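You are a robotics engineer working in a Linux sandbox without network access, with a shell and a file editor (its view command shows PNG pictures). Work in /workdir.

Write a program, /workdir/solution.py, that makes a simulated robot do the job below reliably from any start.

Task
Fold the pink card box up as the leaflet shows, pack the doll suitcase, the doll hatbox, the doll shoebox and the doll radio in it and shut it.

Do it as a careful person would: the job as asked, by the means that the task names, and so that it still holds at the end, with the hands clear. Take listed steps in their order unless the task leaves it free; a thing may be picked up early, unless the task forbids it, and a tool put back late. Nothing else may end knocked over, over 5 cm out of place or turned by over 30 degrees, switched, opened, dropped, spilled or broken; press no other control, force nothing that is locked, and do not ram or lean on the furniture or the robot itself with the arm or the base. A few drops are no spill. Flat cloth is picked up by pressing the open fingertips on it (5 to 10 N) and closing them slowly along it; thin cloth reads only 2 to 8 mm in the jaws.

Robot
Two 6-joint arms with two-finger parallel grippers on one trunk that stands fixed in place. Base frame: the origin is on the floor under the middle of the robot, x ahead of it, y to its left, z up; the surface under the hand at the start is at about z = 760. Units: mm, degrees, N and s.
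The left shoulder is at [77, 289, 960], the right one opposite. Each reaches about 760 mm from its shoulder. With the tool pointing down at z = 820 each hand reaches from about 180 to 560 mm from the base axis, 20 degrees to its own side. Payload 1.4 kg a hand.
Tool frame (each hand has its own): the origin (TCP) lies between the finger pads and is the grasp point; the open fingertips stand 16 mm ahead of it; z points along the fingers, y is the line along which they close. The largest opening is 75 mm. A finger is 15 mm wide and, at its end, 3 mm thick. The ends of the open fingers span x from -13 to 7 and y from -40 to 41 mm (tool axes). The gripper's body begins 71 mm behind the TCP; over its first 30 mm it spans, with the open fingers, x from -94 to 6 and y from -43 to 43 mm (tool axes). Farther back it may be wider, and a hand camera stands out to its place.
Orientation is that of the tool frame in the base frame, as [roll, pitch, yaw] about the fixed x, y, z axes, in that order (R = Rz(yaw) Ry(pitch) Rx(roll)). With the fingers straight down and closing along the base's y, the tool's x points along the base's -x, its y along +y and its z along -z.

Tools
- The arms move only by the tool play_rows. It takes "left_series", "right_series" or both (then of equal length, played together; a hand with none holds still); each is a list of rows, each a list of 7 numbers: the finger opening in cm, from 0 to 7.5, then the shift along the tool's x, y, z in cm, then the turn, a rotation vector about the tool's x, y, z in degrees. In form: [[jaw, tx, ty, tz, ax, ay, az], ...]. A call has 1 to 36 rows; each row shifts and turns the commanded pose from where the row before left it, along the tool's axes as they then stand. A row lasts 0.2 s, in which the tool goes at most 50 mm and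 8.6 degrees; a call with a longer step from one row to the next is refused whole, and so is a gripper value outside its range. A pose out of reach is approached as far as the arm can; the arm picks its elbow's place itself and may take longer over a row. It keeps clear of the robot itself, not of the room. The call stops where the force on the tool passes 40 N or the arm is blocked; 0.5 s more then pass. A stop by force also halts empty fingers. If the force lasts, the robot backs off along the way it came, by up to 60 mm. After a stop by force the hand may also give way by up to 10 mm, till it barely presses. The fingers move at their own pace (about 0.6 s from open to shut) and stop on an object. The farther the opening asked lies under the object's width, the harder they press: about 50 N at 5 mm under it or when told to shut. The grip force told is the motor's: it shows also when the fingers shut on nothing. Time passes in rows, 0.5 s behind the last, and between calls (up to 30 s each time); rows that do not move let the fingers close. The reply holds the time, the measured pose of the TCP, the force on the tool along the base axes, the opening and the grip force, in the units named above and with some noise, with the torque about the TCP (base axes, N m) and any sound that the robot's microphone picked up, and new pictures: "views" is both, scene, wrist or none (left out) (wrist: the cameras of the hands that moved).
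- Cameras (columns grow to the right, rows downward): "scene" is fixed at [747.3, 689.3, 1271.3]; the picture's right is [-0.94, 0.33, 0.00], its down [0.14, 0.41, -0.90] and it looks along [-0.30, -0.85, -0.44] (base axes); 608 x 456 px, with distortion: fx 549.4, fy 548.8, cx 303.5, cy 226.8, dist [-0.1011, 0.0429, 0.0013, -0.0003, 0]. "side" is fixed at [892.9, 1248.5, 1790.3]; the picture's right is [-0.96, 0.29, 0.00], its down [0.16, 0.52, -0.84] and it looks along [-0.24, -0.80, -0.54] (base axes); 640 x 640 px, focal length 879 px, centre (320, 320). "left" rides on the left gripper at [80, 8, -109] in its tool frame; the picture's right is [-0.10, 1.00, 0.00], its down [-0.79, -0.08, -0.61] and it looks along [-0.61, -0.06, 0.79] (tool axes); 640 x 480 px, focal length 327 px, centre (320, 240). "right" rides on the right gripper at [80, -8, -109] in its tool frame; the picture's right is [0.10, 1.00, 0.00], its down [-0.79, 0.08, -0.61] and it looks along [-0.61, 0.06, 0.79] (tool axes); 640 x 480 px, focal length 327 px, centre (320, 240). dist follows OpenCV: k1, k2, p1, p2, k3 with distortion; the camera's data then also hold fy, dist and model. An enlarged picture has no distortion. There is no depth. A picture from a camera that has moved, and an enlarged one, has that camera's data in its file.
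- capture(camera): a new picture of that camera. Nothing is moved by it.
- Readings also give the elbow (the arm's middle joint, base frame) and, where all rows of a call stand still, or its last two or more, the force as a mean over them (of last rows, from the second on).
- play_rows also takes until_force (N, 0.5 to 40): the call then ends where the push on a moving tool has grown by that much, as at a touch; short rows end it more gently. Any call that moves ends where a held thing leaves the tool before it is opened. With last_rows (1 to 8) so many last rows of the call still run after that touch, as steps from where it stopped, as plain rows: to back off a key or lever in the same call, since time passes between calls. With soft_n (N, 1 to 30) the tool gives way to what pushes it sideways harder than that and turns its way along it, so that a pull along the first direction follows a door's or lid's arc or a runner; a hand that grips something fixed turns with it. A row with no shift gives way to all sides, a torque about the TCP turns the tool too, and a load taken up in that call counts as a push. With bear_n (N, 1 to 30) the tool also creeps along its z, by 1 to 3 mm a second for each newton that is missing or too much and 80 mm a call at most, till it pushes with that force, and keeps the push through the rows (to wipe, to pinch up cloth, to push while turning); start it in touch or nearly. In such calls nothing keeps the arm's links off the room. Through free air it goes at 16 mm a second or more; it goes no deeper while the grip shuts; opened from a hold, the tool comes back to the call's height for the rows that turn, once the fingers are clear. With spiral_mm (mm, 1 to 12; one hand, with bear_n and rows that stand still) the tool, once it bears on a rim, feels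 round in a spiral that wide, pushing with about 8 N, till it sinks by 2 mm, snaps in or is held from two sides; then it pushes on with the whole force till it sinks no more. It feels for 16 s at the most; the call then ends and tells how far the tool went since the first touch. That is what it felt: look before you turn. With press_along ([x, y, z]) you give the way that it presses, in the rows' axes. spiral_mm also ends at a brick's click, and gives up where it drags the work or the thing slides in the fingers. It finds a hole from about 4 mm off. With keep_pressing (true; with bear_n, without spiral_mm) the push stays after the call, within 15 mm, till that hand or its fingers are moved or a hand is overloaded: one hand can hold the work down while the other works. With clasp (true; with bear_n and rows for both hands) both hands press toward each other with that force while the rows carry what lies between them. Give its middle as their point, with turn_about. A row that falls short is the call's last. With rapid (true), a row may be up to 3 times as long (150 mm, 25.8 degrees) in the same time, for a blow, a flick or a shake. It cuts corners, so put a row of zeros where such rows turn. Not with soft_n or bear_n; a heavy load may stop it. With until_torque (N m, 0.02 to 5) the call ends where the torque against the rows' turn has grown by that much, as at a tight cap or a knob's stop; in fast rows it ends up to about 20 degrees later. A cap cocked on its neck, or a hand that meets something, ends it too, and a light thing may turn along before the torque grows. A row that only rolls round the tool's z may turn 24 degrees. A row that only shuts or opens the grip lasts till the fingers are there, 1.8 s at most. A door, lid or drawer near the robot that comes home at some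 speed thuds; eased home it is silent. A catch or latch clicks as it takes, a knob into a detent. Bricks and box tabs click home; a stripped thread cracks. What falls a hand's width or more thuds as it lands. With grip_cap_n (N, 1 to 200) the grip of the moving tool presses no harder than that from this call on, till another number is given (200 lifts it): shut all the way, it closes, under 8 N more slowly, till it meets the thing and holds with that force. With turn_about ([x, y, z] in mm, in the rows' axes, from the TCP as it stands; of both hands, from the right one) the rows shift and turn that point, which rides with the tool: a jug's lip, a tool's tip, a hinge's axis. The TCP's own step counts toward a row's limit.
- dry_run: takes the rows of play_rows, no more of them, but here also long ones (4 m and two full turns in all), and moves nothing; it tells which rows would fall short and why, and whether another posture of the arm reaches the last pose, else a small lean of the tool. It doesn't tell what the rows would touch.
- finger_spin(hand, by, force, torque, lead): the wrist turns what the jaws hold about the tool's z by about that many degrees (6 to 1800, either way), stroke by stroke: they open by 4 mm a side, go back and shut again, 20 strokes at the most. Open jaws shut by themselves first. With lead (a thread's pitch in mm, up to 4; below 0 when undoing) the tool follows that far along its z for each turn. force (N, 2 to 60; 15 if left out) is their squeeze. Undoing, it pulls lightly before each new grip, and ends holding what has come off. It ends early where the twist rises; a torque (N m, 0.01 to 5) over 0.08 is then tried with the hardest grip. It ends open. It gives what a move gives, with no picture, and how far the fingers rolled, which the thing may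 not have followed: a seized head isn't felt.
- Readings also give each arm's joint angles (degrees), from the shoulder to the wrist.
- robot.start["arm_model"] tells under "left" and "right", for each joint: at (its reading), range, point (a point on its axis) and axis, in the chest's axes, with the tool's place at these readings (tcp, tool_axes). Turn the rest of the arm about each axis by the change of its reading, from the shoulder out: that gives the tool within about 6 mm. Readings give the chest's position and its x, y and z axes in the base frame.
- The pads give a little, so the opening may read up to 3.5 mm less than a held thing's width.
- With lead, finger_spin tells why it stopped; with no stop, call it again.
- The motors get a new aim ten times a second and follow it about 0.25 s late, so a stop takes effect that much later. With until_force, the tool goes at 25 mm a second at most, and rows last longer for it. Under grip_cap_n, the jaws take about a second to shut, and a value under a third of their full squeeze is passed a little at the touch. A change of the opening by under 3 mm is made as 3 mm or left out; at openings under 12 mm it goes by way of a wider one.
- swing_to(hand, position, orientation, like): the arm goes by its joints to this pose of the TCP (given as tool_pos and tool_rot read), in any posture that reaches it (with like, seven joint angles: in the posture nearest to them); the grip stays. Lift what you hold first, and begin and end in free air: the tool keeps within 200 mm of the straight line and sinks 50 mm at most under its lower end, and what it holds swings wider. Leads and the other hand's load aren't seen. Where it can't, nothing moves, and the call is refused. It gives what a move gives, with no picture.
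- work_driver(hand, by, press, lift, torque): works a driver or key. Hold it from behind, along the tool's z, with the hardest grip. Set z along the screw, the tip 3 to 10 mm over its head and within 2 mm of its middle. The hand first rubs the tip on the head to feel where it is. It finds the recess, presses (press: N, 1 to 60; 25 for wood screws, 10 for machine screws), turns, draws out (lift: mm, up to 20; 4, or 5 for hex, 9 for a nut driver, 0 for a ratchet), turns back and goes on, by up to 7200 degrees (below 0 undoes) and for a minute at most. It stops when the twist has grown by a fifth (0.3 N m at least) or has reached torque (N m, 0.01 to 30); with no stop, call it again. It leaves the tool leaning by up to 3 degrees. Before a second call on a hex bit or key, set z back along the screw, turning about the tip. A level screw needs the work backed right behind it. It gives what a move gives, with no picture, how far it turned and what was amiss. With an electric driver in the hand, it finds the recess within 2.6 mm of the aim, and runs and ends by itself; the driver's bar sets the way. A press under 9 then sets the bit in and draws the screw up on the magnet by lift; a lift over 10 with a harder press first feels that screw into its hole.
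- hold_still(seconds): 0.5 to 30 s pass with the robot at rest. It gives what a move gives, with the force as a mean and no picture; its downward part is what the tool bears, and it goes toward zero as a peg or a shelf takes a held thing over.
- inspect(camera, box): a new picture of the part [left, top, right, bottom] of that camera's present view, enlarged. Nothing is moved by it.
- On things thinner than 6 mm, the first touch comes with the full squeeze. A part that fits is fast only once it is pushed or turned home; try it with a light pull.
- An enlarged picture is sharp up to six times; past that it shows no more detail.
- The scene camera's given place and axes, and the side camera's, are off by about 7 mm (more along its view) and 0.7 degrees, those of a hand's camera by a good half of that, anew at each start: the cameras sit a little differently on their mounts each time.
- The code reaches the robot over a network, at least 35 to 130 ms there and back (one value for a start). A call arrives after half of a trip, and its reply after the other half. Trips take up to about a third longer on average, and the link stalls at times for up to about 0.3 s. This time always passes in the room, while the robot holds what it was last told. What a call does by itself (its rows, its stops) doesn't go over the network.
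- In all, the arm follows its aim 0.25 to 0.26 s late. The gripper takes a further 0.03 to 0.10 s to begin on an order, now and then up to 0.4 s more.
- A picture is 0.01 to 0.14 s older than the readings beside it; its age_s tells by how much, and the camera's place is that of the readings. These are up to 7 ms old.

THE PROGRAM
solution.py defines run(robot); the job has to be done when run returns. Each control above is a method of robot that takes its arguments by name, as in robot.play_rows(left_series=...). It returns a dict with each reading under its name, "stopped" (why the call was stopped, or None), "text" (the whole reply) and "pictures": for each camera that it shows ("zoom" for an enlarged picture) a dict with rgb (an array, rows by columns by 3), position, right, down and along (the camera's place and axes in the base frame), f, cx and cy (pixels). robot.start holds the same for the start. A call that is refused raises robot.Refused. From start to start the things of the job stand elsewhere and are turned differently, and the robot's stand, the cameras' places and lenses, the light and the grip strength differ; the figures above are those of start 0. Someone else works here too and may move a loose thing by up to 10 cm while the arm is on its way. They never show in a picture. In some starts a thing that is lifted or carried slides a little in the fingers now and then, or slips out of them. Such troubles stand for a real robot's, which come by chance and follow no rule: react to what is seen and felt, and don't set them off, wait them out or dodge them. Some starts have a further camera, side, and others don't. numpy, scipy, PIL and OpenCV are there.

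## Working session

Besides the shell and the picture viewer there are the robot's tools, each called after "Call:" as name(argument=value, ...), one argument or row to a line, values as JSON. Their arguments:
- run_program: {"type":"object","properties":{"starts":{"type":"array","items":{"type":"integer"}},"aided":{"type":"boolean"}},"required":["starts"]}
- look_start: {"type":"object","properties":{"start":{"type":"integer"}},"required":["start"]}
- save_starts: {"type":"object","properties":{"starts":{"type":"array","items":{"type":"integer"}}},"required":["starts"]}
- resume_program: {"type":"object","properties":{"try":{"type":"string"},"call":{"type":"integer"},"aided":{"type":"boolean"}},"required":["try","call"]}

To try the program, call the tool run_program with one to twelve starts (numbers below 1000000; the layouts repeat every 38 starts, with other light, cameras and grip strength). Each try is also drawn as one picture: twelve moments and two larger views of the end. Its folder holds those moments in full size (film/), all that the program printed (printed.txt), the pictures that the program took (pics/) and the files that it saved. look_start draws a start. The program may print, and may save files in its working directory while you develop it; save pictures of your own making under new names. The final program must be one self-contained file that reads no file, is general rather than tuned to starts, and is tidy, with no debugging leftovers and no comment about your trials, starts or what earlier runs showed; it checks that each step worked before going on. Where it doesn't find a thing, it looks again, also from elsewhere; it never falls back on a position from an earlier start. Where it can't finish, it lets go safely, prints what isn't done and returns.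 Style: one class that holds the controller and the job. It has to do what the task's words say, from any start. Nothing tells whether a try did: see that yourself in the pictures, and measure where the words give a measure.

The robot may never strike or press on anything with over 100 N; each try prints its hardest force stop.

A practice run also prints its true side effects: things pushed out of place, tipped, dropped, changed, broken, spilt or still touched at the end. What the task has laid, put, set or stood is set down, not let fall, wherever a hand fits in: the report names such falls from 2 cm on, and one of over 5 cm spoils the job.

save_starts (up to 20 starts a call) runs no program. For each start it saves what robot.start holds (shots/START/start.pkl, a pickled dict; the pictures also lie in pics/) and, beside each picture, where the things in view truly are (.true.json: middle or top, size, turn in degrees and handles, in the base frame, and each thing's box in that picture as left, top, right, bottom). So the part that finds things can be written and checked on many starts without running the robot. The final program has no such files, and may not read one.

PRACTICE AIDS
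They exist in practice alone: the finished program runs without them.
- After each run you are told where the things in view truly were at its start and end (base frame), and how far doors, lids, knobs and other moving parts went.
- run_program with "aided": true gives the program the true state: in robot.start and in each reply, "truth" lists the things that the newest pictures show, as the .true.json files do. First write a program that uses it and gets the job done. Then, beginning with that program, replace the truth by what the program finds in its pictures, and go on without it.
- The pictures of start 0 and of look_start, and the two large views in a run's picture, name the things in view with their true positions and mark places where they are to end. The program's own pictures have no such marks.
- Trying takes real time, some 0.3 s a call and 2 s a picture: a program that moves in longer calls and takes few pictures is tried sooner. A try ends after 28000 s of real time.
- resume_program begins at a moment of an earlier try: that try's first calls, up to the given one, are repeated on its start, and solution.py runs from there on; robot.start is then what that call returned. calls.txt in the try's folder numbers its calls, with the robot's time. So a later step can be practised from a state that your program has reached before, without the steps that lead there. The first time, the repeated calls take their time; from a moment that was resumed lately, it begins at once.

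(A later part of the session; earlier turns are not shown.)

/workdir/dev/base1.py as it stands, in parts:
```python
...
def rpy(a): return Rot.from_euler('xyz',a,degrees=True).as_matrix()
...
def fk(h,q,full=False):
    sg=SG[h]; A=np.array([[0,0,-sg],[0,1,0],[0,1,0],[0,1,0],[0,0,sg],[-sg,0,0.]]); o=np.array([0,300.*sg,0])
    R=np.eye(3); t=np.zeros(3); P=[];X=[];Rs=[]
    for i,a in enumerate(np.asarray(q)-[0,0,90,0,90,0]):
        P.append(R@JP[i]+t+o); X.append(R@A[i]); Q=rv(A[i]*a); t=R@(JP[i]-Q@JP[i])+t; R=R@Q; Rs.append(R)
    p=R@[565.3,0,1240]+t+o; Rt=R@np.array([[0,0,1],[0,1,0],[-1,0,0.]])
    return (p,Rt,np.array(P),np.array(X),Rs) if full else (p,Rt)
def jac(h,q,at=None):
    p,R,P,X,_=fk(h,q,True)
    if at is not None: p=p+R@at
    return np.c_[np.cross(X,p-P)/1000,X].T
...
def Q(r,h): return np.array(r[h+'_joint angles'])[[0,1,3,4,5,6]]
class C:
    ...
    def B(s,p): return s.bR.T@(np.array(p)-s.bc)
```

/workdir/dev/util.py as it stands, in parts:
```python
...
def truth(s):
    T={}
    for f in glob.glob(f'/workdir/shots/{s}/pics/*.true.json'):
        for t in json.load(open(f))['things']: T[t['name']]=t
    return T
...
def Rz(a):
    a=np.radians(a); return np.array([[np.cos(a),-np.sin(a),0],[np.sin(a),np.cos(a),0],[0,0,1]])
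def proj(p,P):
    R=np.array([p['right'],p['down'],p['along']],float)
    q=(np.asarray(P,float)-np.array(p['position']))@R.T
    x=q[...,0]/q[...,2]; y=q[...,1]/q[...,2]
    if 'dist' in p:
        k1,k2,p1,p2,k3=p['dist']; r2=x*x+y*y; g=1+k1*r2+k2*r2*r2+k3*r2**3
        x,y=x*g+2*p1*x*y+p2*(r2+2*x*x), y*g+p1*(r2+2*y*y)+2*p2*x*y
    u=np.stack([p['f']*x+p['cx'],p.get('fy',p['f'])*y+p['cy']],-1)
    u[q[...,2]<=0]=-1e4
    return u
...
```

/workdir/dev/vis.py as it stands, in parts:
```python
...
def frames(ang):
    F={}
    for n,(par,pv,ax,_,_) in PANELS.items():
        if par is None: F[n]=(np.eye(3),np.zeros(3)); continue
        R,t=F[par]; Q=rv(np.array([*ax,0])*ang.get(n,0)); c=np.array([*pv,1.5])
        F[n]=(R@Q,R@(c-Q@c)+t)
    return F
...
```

View /workdir/m1.png

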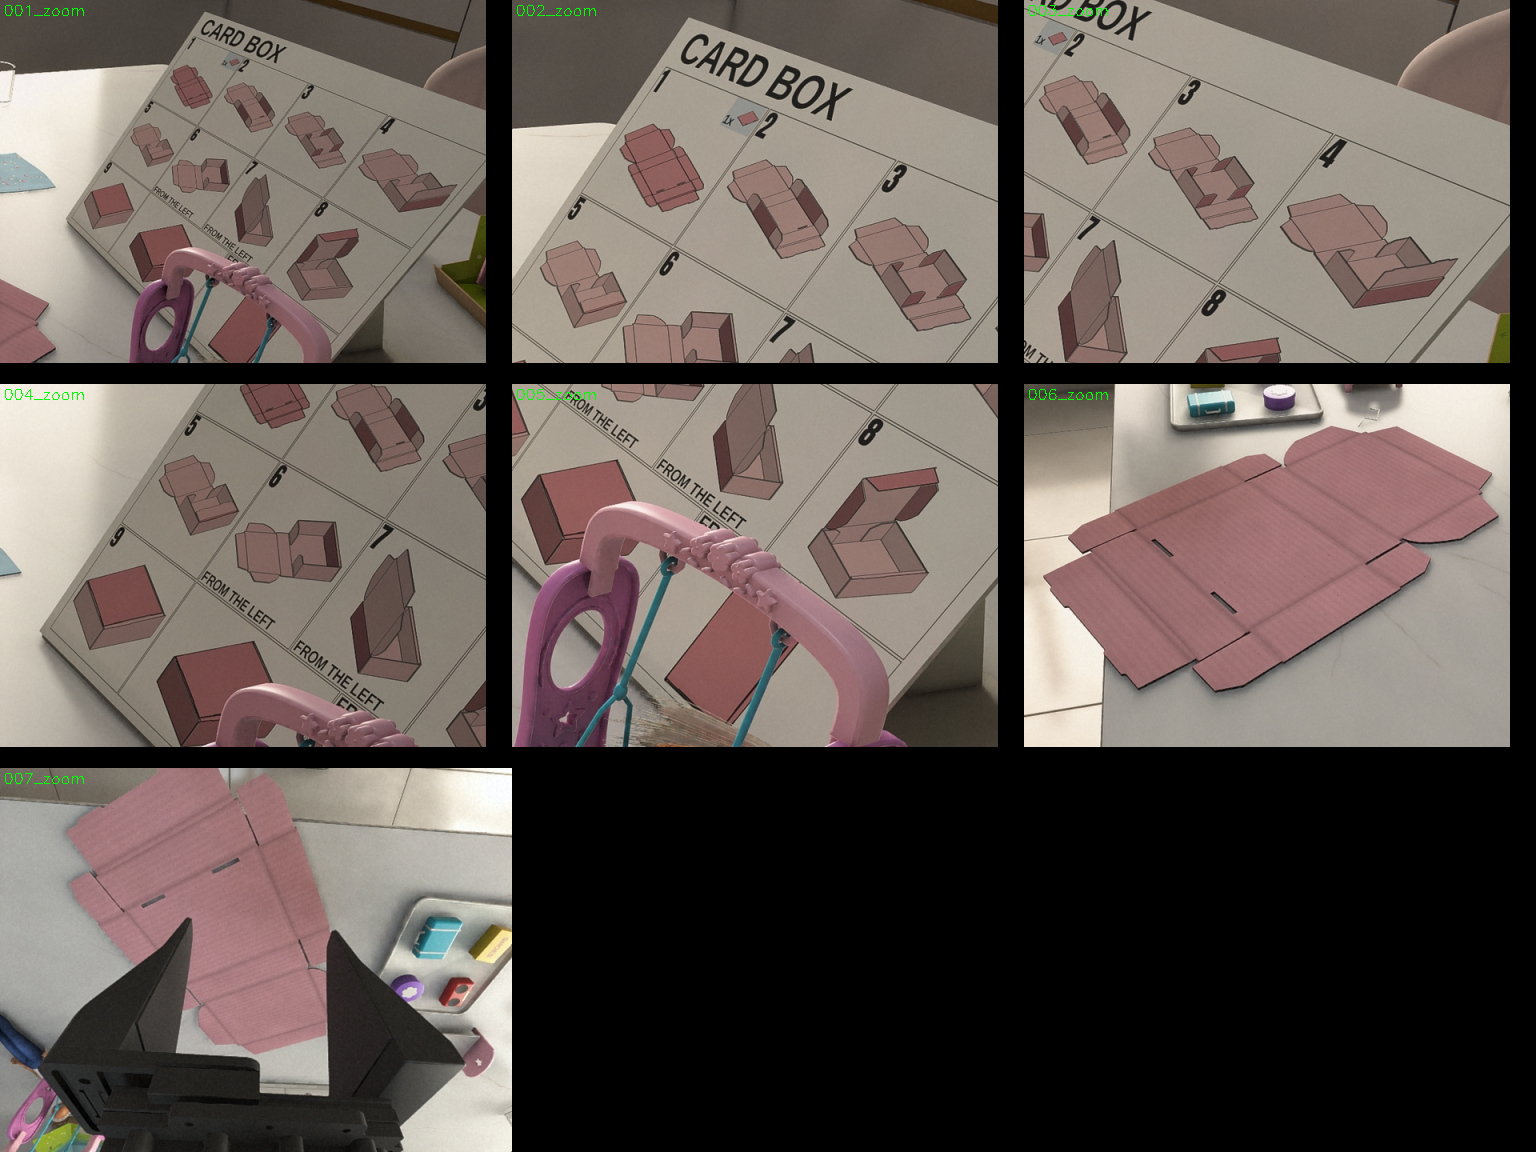

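```bash
mkdir -p /workdir/src; cd /workdir/src; cat > a_geom.py <<'EOF'
"""Folds the pink card box, packs the four doll things in it and shuts it.

Lengths are in mm, angles in degrees. The box frame has its origin on the table under the middle of the
box's bottom, x to the box's right, y toward its lid and z up.
"""
import cv2
import numpy as np
from scipy.spatial.transform import Rotation

TABLE = 760.0
X, Y, Z = np.eye(3)


def turn(vector):
    """Rotation matrices of rotation vectors."""
    vector = np.asarray(vector, float)
    return Rotation.from_rotvec(vector.reshape(-1, 3), degrees=True).as_matrix().reshape(vector.shape + (3,))


def about(axis, angle):
    return turn(np.multiply.outer(np.asarray(angle, float), axis))


def turn_of(matrix):
    return Rotation.from_matrix(matrix).as_rotvec(degrees=True)


def apply(matrix, vector):
    return (matrix @ np.asarray(vector, float)[..., None])[..., 0]


def unit(vector):
    return vector / np.maximum(np.linalg.norm(vector, axis=-1, keepdims=True), 1e-9)


def sin(angle):
    return np.sin(np.radians(angle))


def cos(angle):
    return np.cos(np.radians(angle))


def atan2(y, x):
    return np.degrees(np.arctan2(y, x))


def acos(value):
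    return np.degrees(np.arccos(np.clip(value, -1, 1)))


# ---------------------------------------------------------------- the arms

SIDE = {'left': 1, 'right': -1}
OTHER = {'left': 'right', 'right': 'left'}
LIMITS = np.array([[-148, 173], [-88, 118], [2, 175], [-88, 88], [2, 178], [-118, 118.]])
FLANGE = np.array([[0, 0, 1], [0, 1, 0], [-1, 0, 0.]])
DOWN = np.diag([-1., 1, -1])
UPPER, FORE, WRIST, HAND = 264.0, 252.24, 74.0, np.array([44, 0, 166.3])
FORE_BEND = 13.76
STIFFNESS = np.array([80, 80, 80, 10, 10, 10.])
MOUNT = {hand: (np.array([[-.0976 * s, .9952, 0], [-.787, -.0772 * s, -.6122], [-.6093, -.0597 * s, .7907]]).T,
                np.array([80, 7.8 * s, -109.4])) for hand, s in SIDE.items()}


def arm_foot(hand):
    return np.array([60, 300. * SIDE[hand], 960])


def chain(hand, q):
    """The tool's place and axes, and a point on and the direction of each joint's axis."""
    q, s = np.asarray(q, float), SIDE[hand]
    plane = about(Z, -s * q[..., 0])
    out, across = plane[..., 0], plane[..., 1]
    slope = q[..., 1] + q[..., 2] - 90
    pitch = slope + q[..., 3]
    points = [arm_foot(hand) + 0 * out]
    for length, dip in ((20, 0 * slope), (UPPER, q[..., 1] - 90), (FORE, slope - FORE_BEND), (WRIST, pitch)):
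        points.append(points[-1] + length * (cos(dip)[..., None] * out - sin(dip)[..., None] * Z))
    wrist = plane @ about(Y, pitch)
    axes = wrist @ about(Z, s * (q[..., 4] - 90)) @ about(X, -s * q[..., 5]) @ FLANGE
    directions = [-s * plane[..., 2], across, across, across, s * wrist[..., 2], -s * axes[..., 2]]
    return points[-1] + axes @ HAND, axes, np.stack(points + points[-1:], -2), np.stack(directions, -2)


def forward(hand, q):
    return chain(hand, q)[:2]


def inverse(hand, place, axes):
    """Joint angles for tool poses, and how far they stay inside the arm's reach and limits."""
    s = SIDE[hand]
    wrist = place - axes @ HAND - arm_foot(hand)
    bearing = atan2(wrist[..., 1], wrist[..., 0])
    local = about(Z, -bearing) @ axes
    yaw, pitch = 90 - acos(local[..., 1, 2]), atan2(-local[..., 2, 2], local[..., 0, 2])
    r = np.hypot(wrist[..., 0], wrist[..., 1]) - 20 - WRIST * cos(pitch)
    z = wrist[..., 2] + WRIST * sin(pitch)
    span = np.hypot(r, z)
    elbow = 180 + FORE_BEND - acos((UPPER ** 2 + FORE ** 2 - span ** 2) / (2 * UPPER * FORE))
    shoulder = 90 - atan2(z, r) - acos((UPPER ** 2 + span ** 2 - FORE ** 2) / (2 * UPPER * span))
    rest = np.swapaxes(about(Y, pitch) @ about(Z, yaw) @ FLANGE, -1, -2) @ local
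    q = np.stack([-s * bearing, shoulder, elbow, pitch - shoulder - elbow + 90, 90 + s * yaw,
                  -s * atan2(rest[..., 1, 0], rest[..., 0, 0])], -1)
    room = np.minimum(q - LIMITS[:, 0], LIMITS[:, 1] - q).min(-1)
    return q, np.minimum(room, UPPER + FORE - span)


def jacobian(hand, q, point):
    """Metres that a point of the tool goes for a radian of each joint."""
    _, _, points, directions = chain(hand, q)
    return np.cross(directions, point - points) / 1000


def finger_points(side, opening):
    """Corners of slices through one finger, in the tool frame."""
    slices = ((15.5, -5, 2.2), (8, -13, 3.6), (0, -22, 5), (-13, -39, 7), (-26, -58, 12), (-45, -95, 20), (-65, -95, 23))
    return np.array([[[x, side * (opening / 2 + y), z] for x, y in ((6.5, 0), (6.5, thick), (back, thick), (back, 0))]
                     for z, back, thick in slices])


def hand_balls(opening):
    """Balls [x, y, z, radius] that outline the hand, in the tool frame."""
    balls = []
    for side in (1, -1):
        slices = finger_points(side, opening)
        for upper, lower in zip(slices[:-1], slices[1:]):
            for u in (0, .5):
                a, b, c, d = upper + u * (lower - upper)
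                count = int((a[0] - d[0]) / 9) + 2
                balls += [[*p, 0] for p in np.r_[np.linspace(a, d, count), np.linspace(b, c, count)]]
    balls += [[x, y, -80, 15] for x in np.linspace(-82, -8, 5) for y in np.linspace(-30, 30, 4)]
    balls += [[-44, 0, z, 33] for z in (-110, -135, -166)]
    balls += [[x, 0, -124, 14] for x in (0, 20, 40, 60)] + [[90, 0, -117, 27]]
    return np.array(balls)


def link_balls(points):
    """Balls that outline the wrist, the forearm and the upper arm."""
    shares = [(3, 0, 38), (3, .5, 36), (3, 1, 36)] + [(k, u, 42) for k in (1, 2) for u in (.4, .6, .8)] + \
             [(2, 0, 50), (2, .2, 42)]
    return (np.stack([points[..., k, :] * (1 - u) + points[..., k + 1, :] * u for k, u, _ in shares], -2),
            np.array([radius for _, _, radius in shares], float))


# ---------------------------------------------------------------- the box

def box_panels():
    """name: parent, a point on the crease, its direction, the outline (anticlockwise), its cut edges."""
    def mirror(outline):
        return [(-x, y) for x, y in outline][::-1]

    def both(half):
        return half + mirror(half)

    panels = {
        'base': (None, (0, 0), (1, 0), both([(96.5, -71.5), (96.5, 71.5)]), []),
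        'front': ('base', (0, -71.5), (-1, 0), both([(98, -119.5), (98, -71.5)]), [0, 2]),
        'top': ('front', (0, -119.5), (-1, 0), both([(93.5, -126.4), (93.5, -119.5)]), []),
        'inner': ('top', (0, -126.4), (-1, 0), both([(90.4, -172.9), (93.5, -126.4)]), [0, 2]),
        'back': ('base', (0, 71.5), (1, 0), both([(96.3, 71.5), (96.3, 119.5)]), [0, 2]),
        'lid': ('back', (0, 119.5), (1, 0), both([(92, 119.5), (92, 253.2)]), []),
        'flap': ('lid', (0, 253.2), (1, 0), both([(87, 253.2), (75.3, 293.5)]), [0, 1, 2])}
    for tag, s in (('R', 1), ('L', -1)):
        for name, parent, point, axis, outline, cuts in (
                ('side', 'base', (96.5, 0), (0, -1), [(96.5, -68.3), (144.6, -68.3), (144.6, 68.3), (96.5, 68.3)], [1]),
                ('ear', 'side' + tag, (0, -68.3), (-1, 0),
                 [(99.6, -68.3), (99.6, -128.3), (132.8, -128.3), (142.9, -108), (142.9, -68.3)], [0, 1, 2, 3]),
                ('rear', 'side' + tag, (0, 68.3), (1, 0),
                 [(99.6, 68.3), (142.9, 68.3), (142.9, 104), (132.8, 124), (99.6, 124)], [1, 2, 3, 4]),
                ('wing', 'lid', (92, 0), (0, -1),
                 [(92, 125), (99, 126), (107, 131), (115.5, 141), (124, 153), (132, 170), (132, 231.4), (92, 247)],
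                 [1, 2, 3, 4, 5, 6])):
            if s < 0:
                outline, cuts = mirror(outline), [(len(outline) - 2 - i) % len(outline) for i in cuts]
            panels[name + tag] = (parent, (s * point[0], point[1]), (axis[0], s * axis[1]), outline, cuts)
    return {name: (parent, np.array([*point, 1.5]), np.array([*axis, 0.]), np.array(outline, float), cuts)
            for name, (parent, point, axis, outline, cuts) in panels.items()}


PANELS = box_panels()
NAMES = list(PANELS)
NUMBER = {name: k for k, name in enumerate(NAMES)}


def carriers(name):
    """The panels whose creases move this one."""
    return [name] + carriers(PANELS[name][0]) if PANELS[name][0] else []


CARRIED = np.array([[other in carriers(name) for other in NAMES] for name in NAMES])


def panel_frames(angles):
    """Turn and shift that take each panel from the flat blank to its place in the box frame."""
    turns = turn(np.array([panel[2] for panel in PANELS.values()]) * np.asarray(angles)[:, None])
    axes, shifts = [np.eye(3)], [np.zeros(3)]
    for k, (parent, point, *_) in list(enumerate(PANELS.values()))[1:]:
        axes.append(axes[NUMBER[parent]] @ turns[k])
        shifts.append(axes[NUMBER[parent]] @ (point - turns[k] @ point) + shifts[NUMBER[parent]])
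    return np.array(axes), np.array(shifts)


def edge_samples(step=4):
    """Rows [panel, x, y, outward x, outward y] along the blank's cut edges."""
    rows = []
    for k, (name, (_, _, _, outline, cuts)) in enumerate(PANELS.items()):
        edges = [(outline[i], outline[(i + 1) % len(outline)]) for i in cuts]
        if name == 'base':
            for x0, x1 in ((34.5, 71.1), (-71.1, -34.5)):
                edges += [((x0, -62.8), (x1, -62.8)), ((x1, -67.5), (x0, -67.5))]
        if name == 'inner':
            edges += [((x0, y), (x1, y)) for x0, x1, y in ((-90.4, -71, -172.9), (-68, -38, -175.7), (-35, 35, -172.9),
                                                           (38, 68, -175.7), (71, 90.4, -172.9))]
        for a, b in np.array(edges, float).reshape(-1, 2, 2):
            count, along = max(1, int(np.linalg.norm(b - a) / step)), unit(b - a)
            rows += [[k, *(a + (b - a) * (i + .5) / count), along[1], -along[0]] for i in range(count)]
    return np.array(rows)


EDGES = edge_samples()


def outside(name, flat):
    """How far points of the flat blank lie outside a panel's outline (below zero: inside)."""
    outline = PANELS[name][3]
    along = unit(np.roll(outline, -1, 0) - outline)
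    normals = np.c_[along[:, 1], -along[:, 0]]
    return (flat[..., :2] @ normals.T - (outline * normals).sum(1)).max(-1)


def panel_gap(frames, name, points):
    """Distance of points of the box frame from a panel."""
    k = NUMBER[name]
    flat = (points - frames[1][k]) @ frames[0][k]
    beside, above = outside(name, flat), abs(flat[..., 2] - 1.5) - 1.5
    return np.hypot(np.maximum(beside, 0), np.maximum(above, 0)) + np.minimum(np.maximum(beside, above), 0)


def card_between(frames, eye, points, own, upto=.995):
    """Whether the ray from the eye to each point meets a panel other than its own."""
    met = np.zeros(len(points), bool)
    for k, name in enumerate(NAMES):
        start = (eye - frames[1][k]) @ frames[0][k]
        ray = (points - eye) @ frames[0][k]
        share = (1.5 - start[2]) / np.where(abs(ray[:, 2]) < 1e-9, 1e-9, ray[:, 2])
        met |= (outside(name, start + share[:, None] * ray) < 0) & (share > 0) & (share < upto) & (own != k)
    return met


# ---------------------------------------------------------------- pictures

def project(picture, points):
    """Pixels of points given in the camera's axes."""
    x, y = (points[..., i] / np.maximum(points[..., 2], 1) for i in (0, 1))
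    if picture.get('dist') is not None:
        k1, k2, p1, p2, k3 = picture['dist']
        r2 = np.minimum(x * x + y * y, 1.5)
        gain = 1 + k1 * r2 + k2 * r2 ** 2 + k3 * r2 ** 3
        x, y = x * gain + 2 * p1 * x * y + p2 * (r2 + 2 * x * x), y * gain + p1 * (r2 + 2 * y * y) + 2 * p2 * x * y
    return np.stack([picture['f'] * x + picture['cx'], picture.get('fy', picture['f']) * y + picture['cy']], -1)


def told_camera(picture):
    u, _, v = np.linalg.svd(np.array([picture['right'], picture['down'], picture['along']], float).T)
    return u @ v, np.array(picture['position'], float)


def sample(image, pixels):
    pixels = pixels.astype(np.float32)
    return cv2.remap(image, pixels[..., 0], pixels[..., 1], cv2.INTER_LINEAR, borderMode=cv2.BORDER_REPLICATE)


def fingertip(picture, guess, reach=30):
    """The pixel of a dark finger's apex near a guess, or None."""
    zoom, (x0, y0) = 4, (guess - reach).astype(int)
    grey = picture['rgb'][y0:y0 + int(2.4 * reach), x0:x0 + 2 * reach].max(2).astype(np.float32)
    grey = cv2.GaussianBlur(cv2.resize(grey, None, fx=zoom, fy=zoom, interpolation=cv2.INTER_CUBIC), (0, 0), 2)
    level = (np.percentile(grey, 2) + np.percentile(grey, 60)) / 2
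    for _ in range(2):
        dark = cv2.morphologyEx((grey < level).astype(np.uint8), cv2.MORPH_OPEN, np.ones((9, 9), np.uint8))
        _, labels, stats, _ = cv2.connectedComponentsWithStats(dark)
        rooted = [k for k in np.unique(labels[-1]) if k]
        if not rooted:
            return None
        rows, columns = np.nonzero(labels == max(rooted, key=lambda k: stats[k, 4]))
        top = rows.min()
        if not 3 * zoom <= top < len(grey) - 6 * zoom:
            return None
        middle = columns[rows < top + 3 * zoom].mean()
        j = int(middle)
        level = (grey[top + 3 * zoom:top + 5 * zoom, j].mean()
                 + np.median(grey[max(0, top - 5 * zoom):top - 2 * zoom, max(0, j - 8):j + 8])) / 2
    return np.array([x0 + (middle + .5) / zoom - .5, y0 + top / zoom - .5])
EOF
cd /workdir/dev; cat > t20.py <<'EOF'
import sys; sys.path.insert(0,'../src')
import a_geom as g, base1 as b, numpy as np, pickle, time
from util import start
rng=np.random.default_rng(0)
for h in g.SIDE:
    q=rng.uniform([-50,0,30,-60,30,-100],[50,80,130,80,150,100],(5,6))
    p,R,P,A=g.chain(h,q)
    for i in range(5):
        p2,R2,P2,A2,_=b.fk(h,q[i],True); print(abs(p2-p[i]).max().round(3),abs(R2-R[i]).max().round(5),abs(A2-A[i]).max().round(4),abs(g.inverse(h,p,R)[0][i]-q[i]).max().round(4), abs(g.jacobian(h,q[i],p2)-b.jac(h,q[i])[:3].T).max().round(4))
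t=time.time(); [g.chain(h,q[0]) for i in range(100)]; print((time.time()-t)*10,'ms'); print(len(g.hand_balls(75)))
log=pickle.load(open('/workdir/runs/009_start25/log.pkl','rb'))
for e in log[2:8]+log[-5:]:
    r=e['r']; h=e['h']; q=b.Q(r,h); p,R=g.forward(h,q); print(h,np.array(r[h+'_tool_pos'])-p,g.turn_of(b.rpy(r[h+'_tool_rot'])@R.T).round(2),r[h+'_joint angles'])
print(r.keys()); print({k:v for k,v in start(3)['pictures']['scene'].items() if k!='rgb'});print({k:v for k,v in start(3)['pictures']['left'].items() if k!='rgb'})
EOF
python t20.py
```

```text
0.003 0.0 0.0 0.0 0.0
0.003 0.0 0.0 0.0 0.0
0.003 0.0 0.0 0.0 0.0
0.003 0.0 0.0 0.0 0.0
0.003 0.0 0.0 0.0 0.0
0.003 0.0 0.0 0.0 0.0
0.003 0.0 0.0 0.0 0.0
0.003 0.0 0.0 0.0 0.0
0.002 0.0 0.0 0.0 0.0
0.003 0.0 0.0 0.0 0.0
0.07707357406616211 ms
372
right [-0.2  0.   0.1] [-0.  0.  0.] [-9.7, -19.9, 0.0, 95.8, 69.1, 90.5, 0.2]
right [ 0.2 -0.  -0.1] [ 0. -0.  0.] [-10.0, -0.2, 0.0, 94.9, 70.2, 90.0, 0.0]
left [-0.  -0.2 -0.1] [ 0.   0.1 -0.1] [44.6, 44.7, 0.0, 84.7, 38.7, 68.5, 85.1]
left [ 0.1 -0.4  0.3] [-0.1 -0.   0.1] [57.5, 38.8, 0.0, 81.4, 59.0, 94.9, -72.9]
left [ 0.3 -0.   0.2] [-0.1 -0.1  0.1] [35.7, 42.8, 0.0, 71.4, 51.5, 73.1, 94.1]
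left [-0.4 -0.1 -0.2] [-0.   0.1  0. ] [55.7, 42.5, 0.0, 75.6, 64.1, 100.8, -54.1]
left [ 0.2 -0.   0.2] [-0.   0.   0.1] [39.5, 50.8, 0.0, 51.9, 73.3, 69.5, 96.3]
left [ 0.3  0.2 -0.1] [0. 0. 0.] [38.5, 50.9, 0.0, 51.7, 72.2, 70.7, 98.4]
left [-0.3 -0.1 -0.2] [-0. -0. -0.] [39.0, 50.9, 0.0, 51.5, 73.8, 69.3, 96.8]
left [ 0.3 -0.1 -0.1] [0. 0. 0.] [39.0, 32.5, 0.0, 51.1, 74.0, 69.2, 96.6]
left [ 0.3 -0.2  0.1] [ 0.  -0.1 -0.1] [-29.9, 5.7, 0.0, 99.4, 70.4, 89.5, 0.5]
dict_keys(['stopped', 'text', 't', 'left_tool_pos', 'left_tool_rot', 'left_contact_force', 'left_ft_torque', 'left_grip_width', 'left_finger_force', 'left_joint angles', 'left_elbow', 'right_tool_pos', 'right_tool_rot', 'right_contact_force', 'right_ft_torque', 'right_grip_width', 'right_finger_force', 'right_joint angles', 'right_elbow', "left joints allow a turn about the tool's z of", 'chest position', 'chest axes', 'truth', 'pictures'])
{'position': array([ 289. ,  780.4, 1110.4]), 'right': array([-1. , -0.2,  0. ]), 'down': array([-0.1,  0.3, -1. ]), 'along': array([ 0.2, -0.9, -0.3]), 'f': 553.0, 'cx': 303.5, 'cy': 226.8, 'fy': 552.4, 'dist': array([-0.1,  0. ,  0. , -0. ,  0. ]), 'model': 'radial', 'age_s': 0.096}
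{'position': array([ 220.4,  153.2, 1113.8]), 'right': array([ 0.1,  1. , -0. ]), 'down': array([ 0.8, -0.1,  0.6]), 'along': array([ 0.6, -0.1, -0.8]), 'f': 327.4, 'cx': 320.0, 'cy': 240.0, 'age_s': 0.025}
```

```bash
cd /workdir/dev; cat > t21.py <<'EOF'
from util import *
import collections
np.set_printoptions(precision=0,suppress=True,linewidth=200)
D=collections.defaultdict(list)
for s in range(38):
    T=truth(s); b=T['pink card box']; c=np.array([*b['centre'][:2],760]); B=Rz(b['yaw'])
    for n,t in T.items():
        if 'pink' in n: continue
        p=t.get('centre') or t.get('top') or t.get('middle')
        D[n].append(np.r_[B.T@(np.array(p)-c),(t.get('yaw',0)-b['yaw']+180)%360-180,t.get('size',[0,0,0])])
for n,v in D.items():
    v=np.array(v)
    if np.hypot(*v[:,:2].mean(0))<800: print(n,len(v),'min',v[:,:4].min(0),'max',v[:,:4].max(0),'size',v[:,4:].mean(0))
print(truth(25)['pink card box right side'])
for s in range(38):
    b=truth(s)['pink card box']; c=np.array([*b['centre'][:2],760]); B=Rz(b['yaw'])
    print(s,c[:2],round(b['yaw']),'L',(B.T@(np.array([60,300,760])-c))[:2],'R',(B.T@(np.array([60,-300,760])-c))[:2], 'tray',[(B.T@(np.array(t['centre'])-c))[:2] for n,t in truth(s).items() if n=='white tray' or n=='tray'])
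EOF
python t21.py
```

```text
doll suitcase 38 min [-485. -283.   13. -171.] max [-201.  164.   13.  170.] size [60. 48. 18.]
doll hatbox 38 min [-441. -233.   13. -175.] max [-193.  220.   13.  166.] size [44. 44. 18.]
doll shoebox 38 min [-460. -217.   13. -175.] max [-216.  190.   13.  178.] size [50. 30. 18.]
doll radio 38 min [-477. -220.   12. -169.] max [-214.  264.   12.  172.] size [52. 30. 17.]
small white tray 6 min [-396. -156.    5. -168.] max [-264.   -8.    5.  150.] size [200. 180.  10.]
twist tie 2 min [-215.   69.    4.   -1.] max [-200.  140.    4.   26.] size [48. 38.  8.]
{'name': 'pink card box right side', 'centre': [328.0, -217.0, 761.0], 'moves': 'turns', 'axis': [-0.82, 0.58, 0.0], 'pivot': [342.0, -198.0, 761.0], 'now': 0.0, 'shut_open': [90.0, 0.0]}
0 [ 411. -192.] -137 L [ -79. -599.] R [ 330. -160.] tray []
1 [ 334. -171.] -148 L [ -17. -545.] R [301. -36.] tray []
2 [ 350. -290.] -108 L [-472. -458.] R [  99. -273.] tray []
3 [ 504. -202.] -94 L [-470. -478.] R [ 129. -436.] tray []
4 [ 373. -109.] -152 L [  84. -508.] R [366.  22.] tray []
5 [ 416. -180.] -61 L [-592.  -79.] R [ -68. -370.] tray []
6 [ 282. -190.] -137 L [-172. -510.] R [237. -71.] tray []
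7 [ 313. -193.] -148 L [ -47. -552.] R [271. -43.] tray []
8 [ 286. -273.] -123 L [-357. -502.] R [ 146. -175.] tray []
9 [ 283. -105.] -130 L [-167. -431.] R [293. -45.] tray []
10 [ 468. -182.] -91 L [-475. -416.] R [ 125. -406.] tray []
11 [ 263. -173.] -161 L [  38. -513.] R [233.  54.] tray []
12 [ 400. -126.] -142 L [   6. -545.] R [375. -72.] tray []
13 [ 301. -158.] -128 L [-213. -472.] R [ 260. -102.] tray []
14 [ 317. -146.] -124 L [-226. -462.] R [ 271. -127.] tray []
15 [ 370. -212.] -112 L [-359. -479.] R [ 198. -254.] tray []
16 [ 486. -212.] -103 L [-403. -530.] R [ 182. -395.] tray []
17 [ 260. -195.] -134 L [-217. -488.] R [214. -71.] tray []
18 [ 280. -192.] -135 L [-192. -503.] R [232. -79.] tray []
19 [ 339. -216.] -120 L [-307. -500.] R [ 212. -200.] tray []
20 [ 492. -173.] -115 L [-246. -591.] R [ 298. -338.] tray []
21 [ 315. -245.] -159 L [  43. -600.] R [258. -40.] tray []
22 [ 421. -183.] -120 L [-238. -554.] R [ 282. -254.] tray []
23 [ 280. -190.] -115 L [-351. -406.] R [ 193. -153.] tray []
24 [ 368. -271.] -128 L [-260. -594.] R [ 212. -225.] tray []
25 [ 397. -119.] -125 L [-150. -516.] R [ 342. -172.] tray []
26 [ 280. -182.] -124 L [-277. -452.] R [ 221. -116.] tray []
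27 [ 437. -169.] -111 L [-303. -520.] R [ 257. -305.] tray []
28 [ 363. -168.] -147 L [  -1. -558.] R [326. -54.] tray []
29 [ 470. -185.] -109 L [-325. -546.] R [ 242. -350.] tray []
30 [ 444. -160.] -127 L [-136. -584.] R [ 343. -222.] tray []
31 [ 358. -167.] -118 L [-272. -482.] R [ 257. -201.] tray []
32 [381. -39.] -135 L [ -13. -467.] R [412. -42.] tray []
33 [ 340. -101.] -162 L [ 142. -468.] R [328. 103.] tray []
34 [370. -38.] -139 L [  12. -458.] R [406.  -6.] tray []
35 [ 376. -203.] -151 L [  33. -593.] R [323. -68.] tray []
36 [ 443. -229.] -67 L [-637. -146.] R [ -84. -380.] tray []
37 [ 338. -160.] -134 L [-138. -520.] R [ 294. -103.] tray []
```

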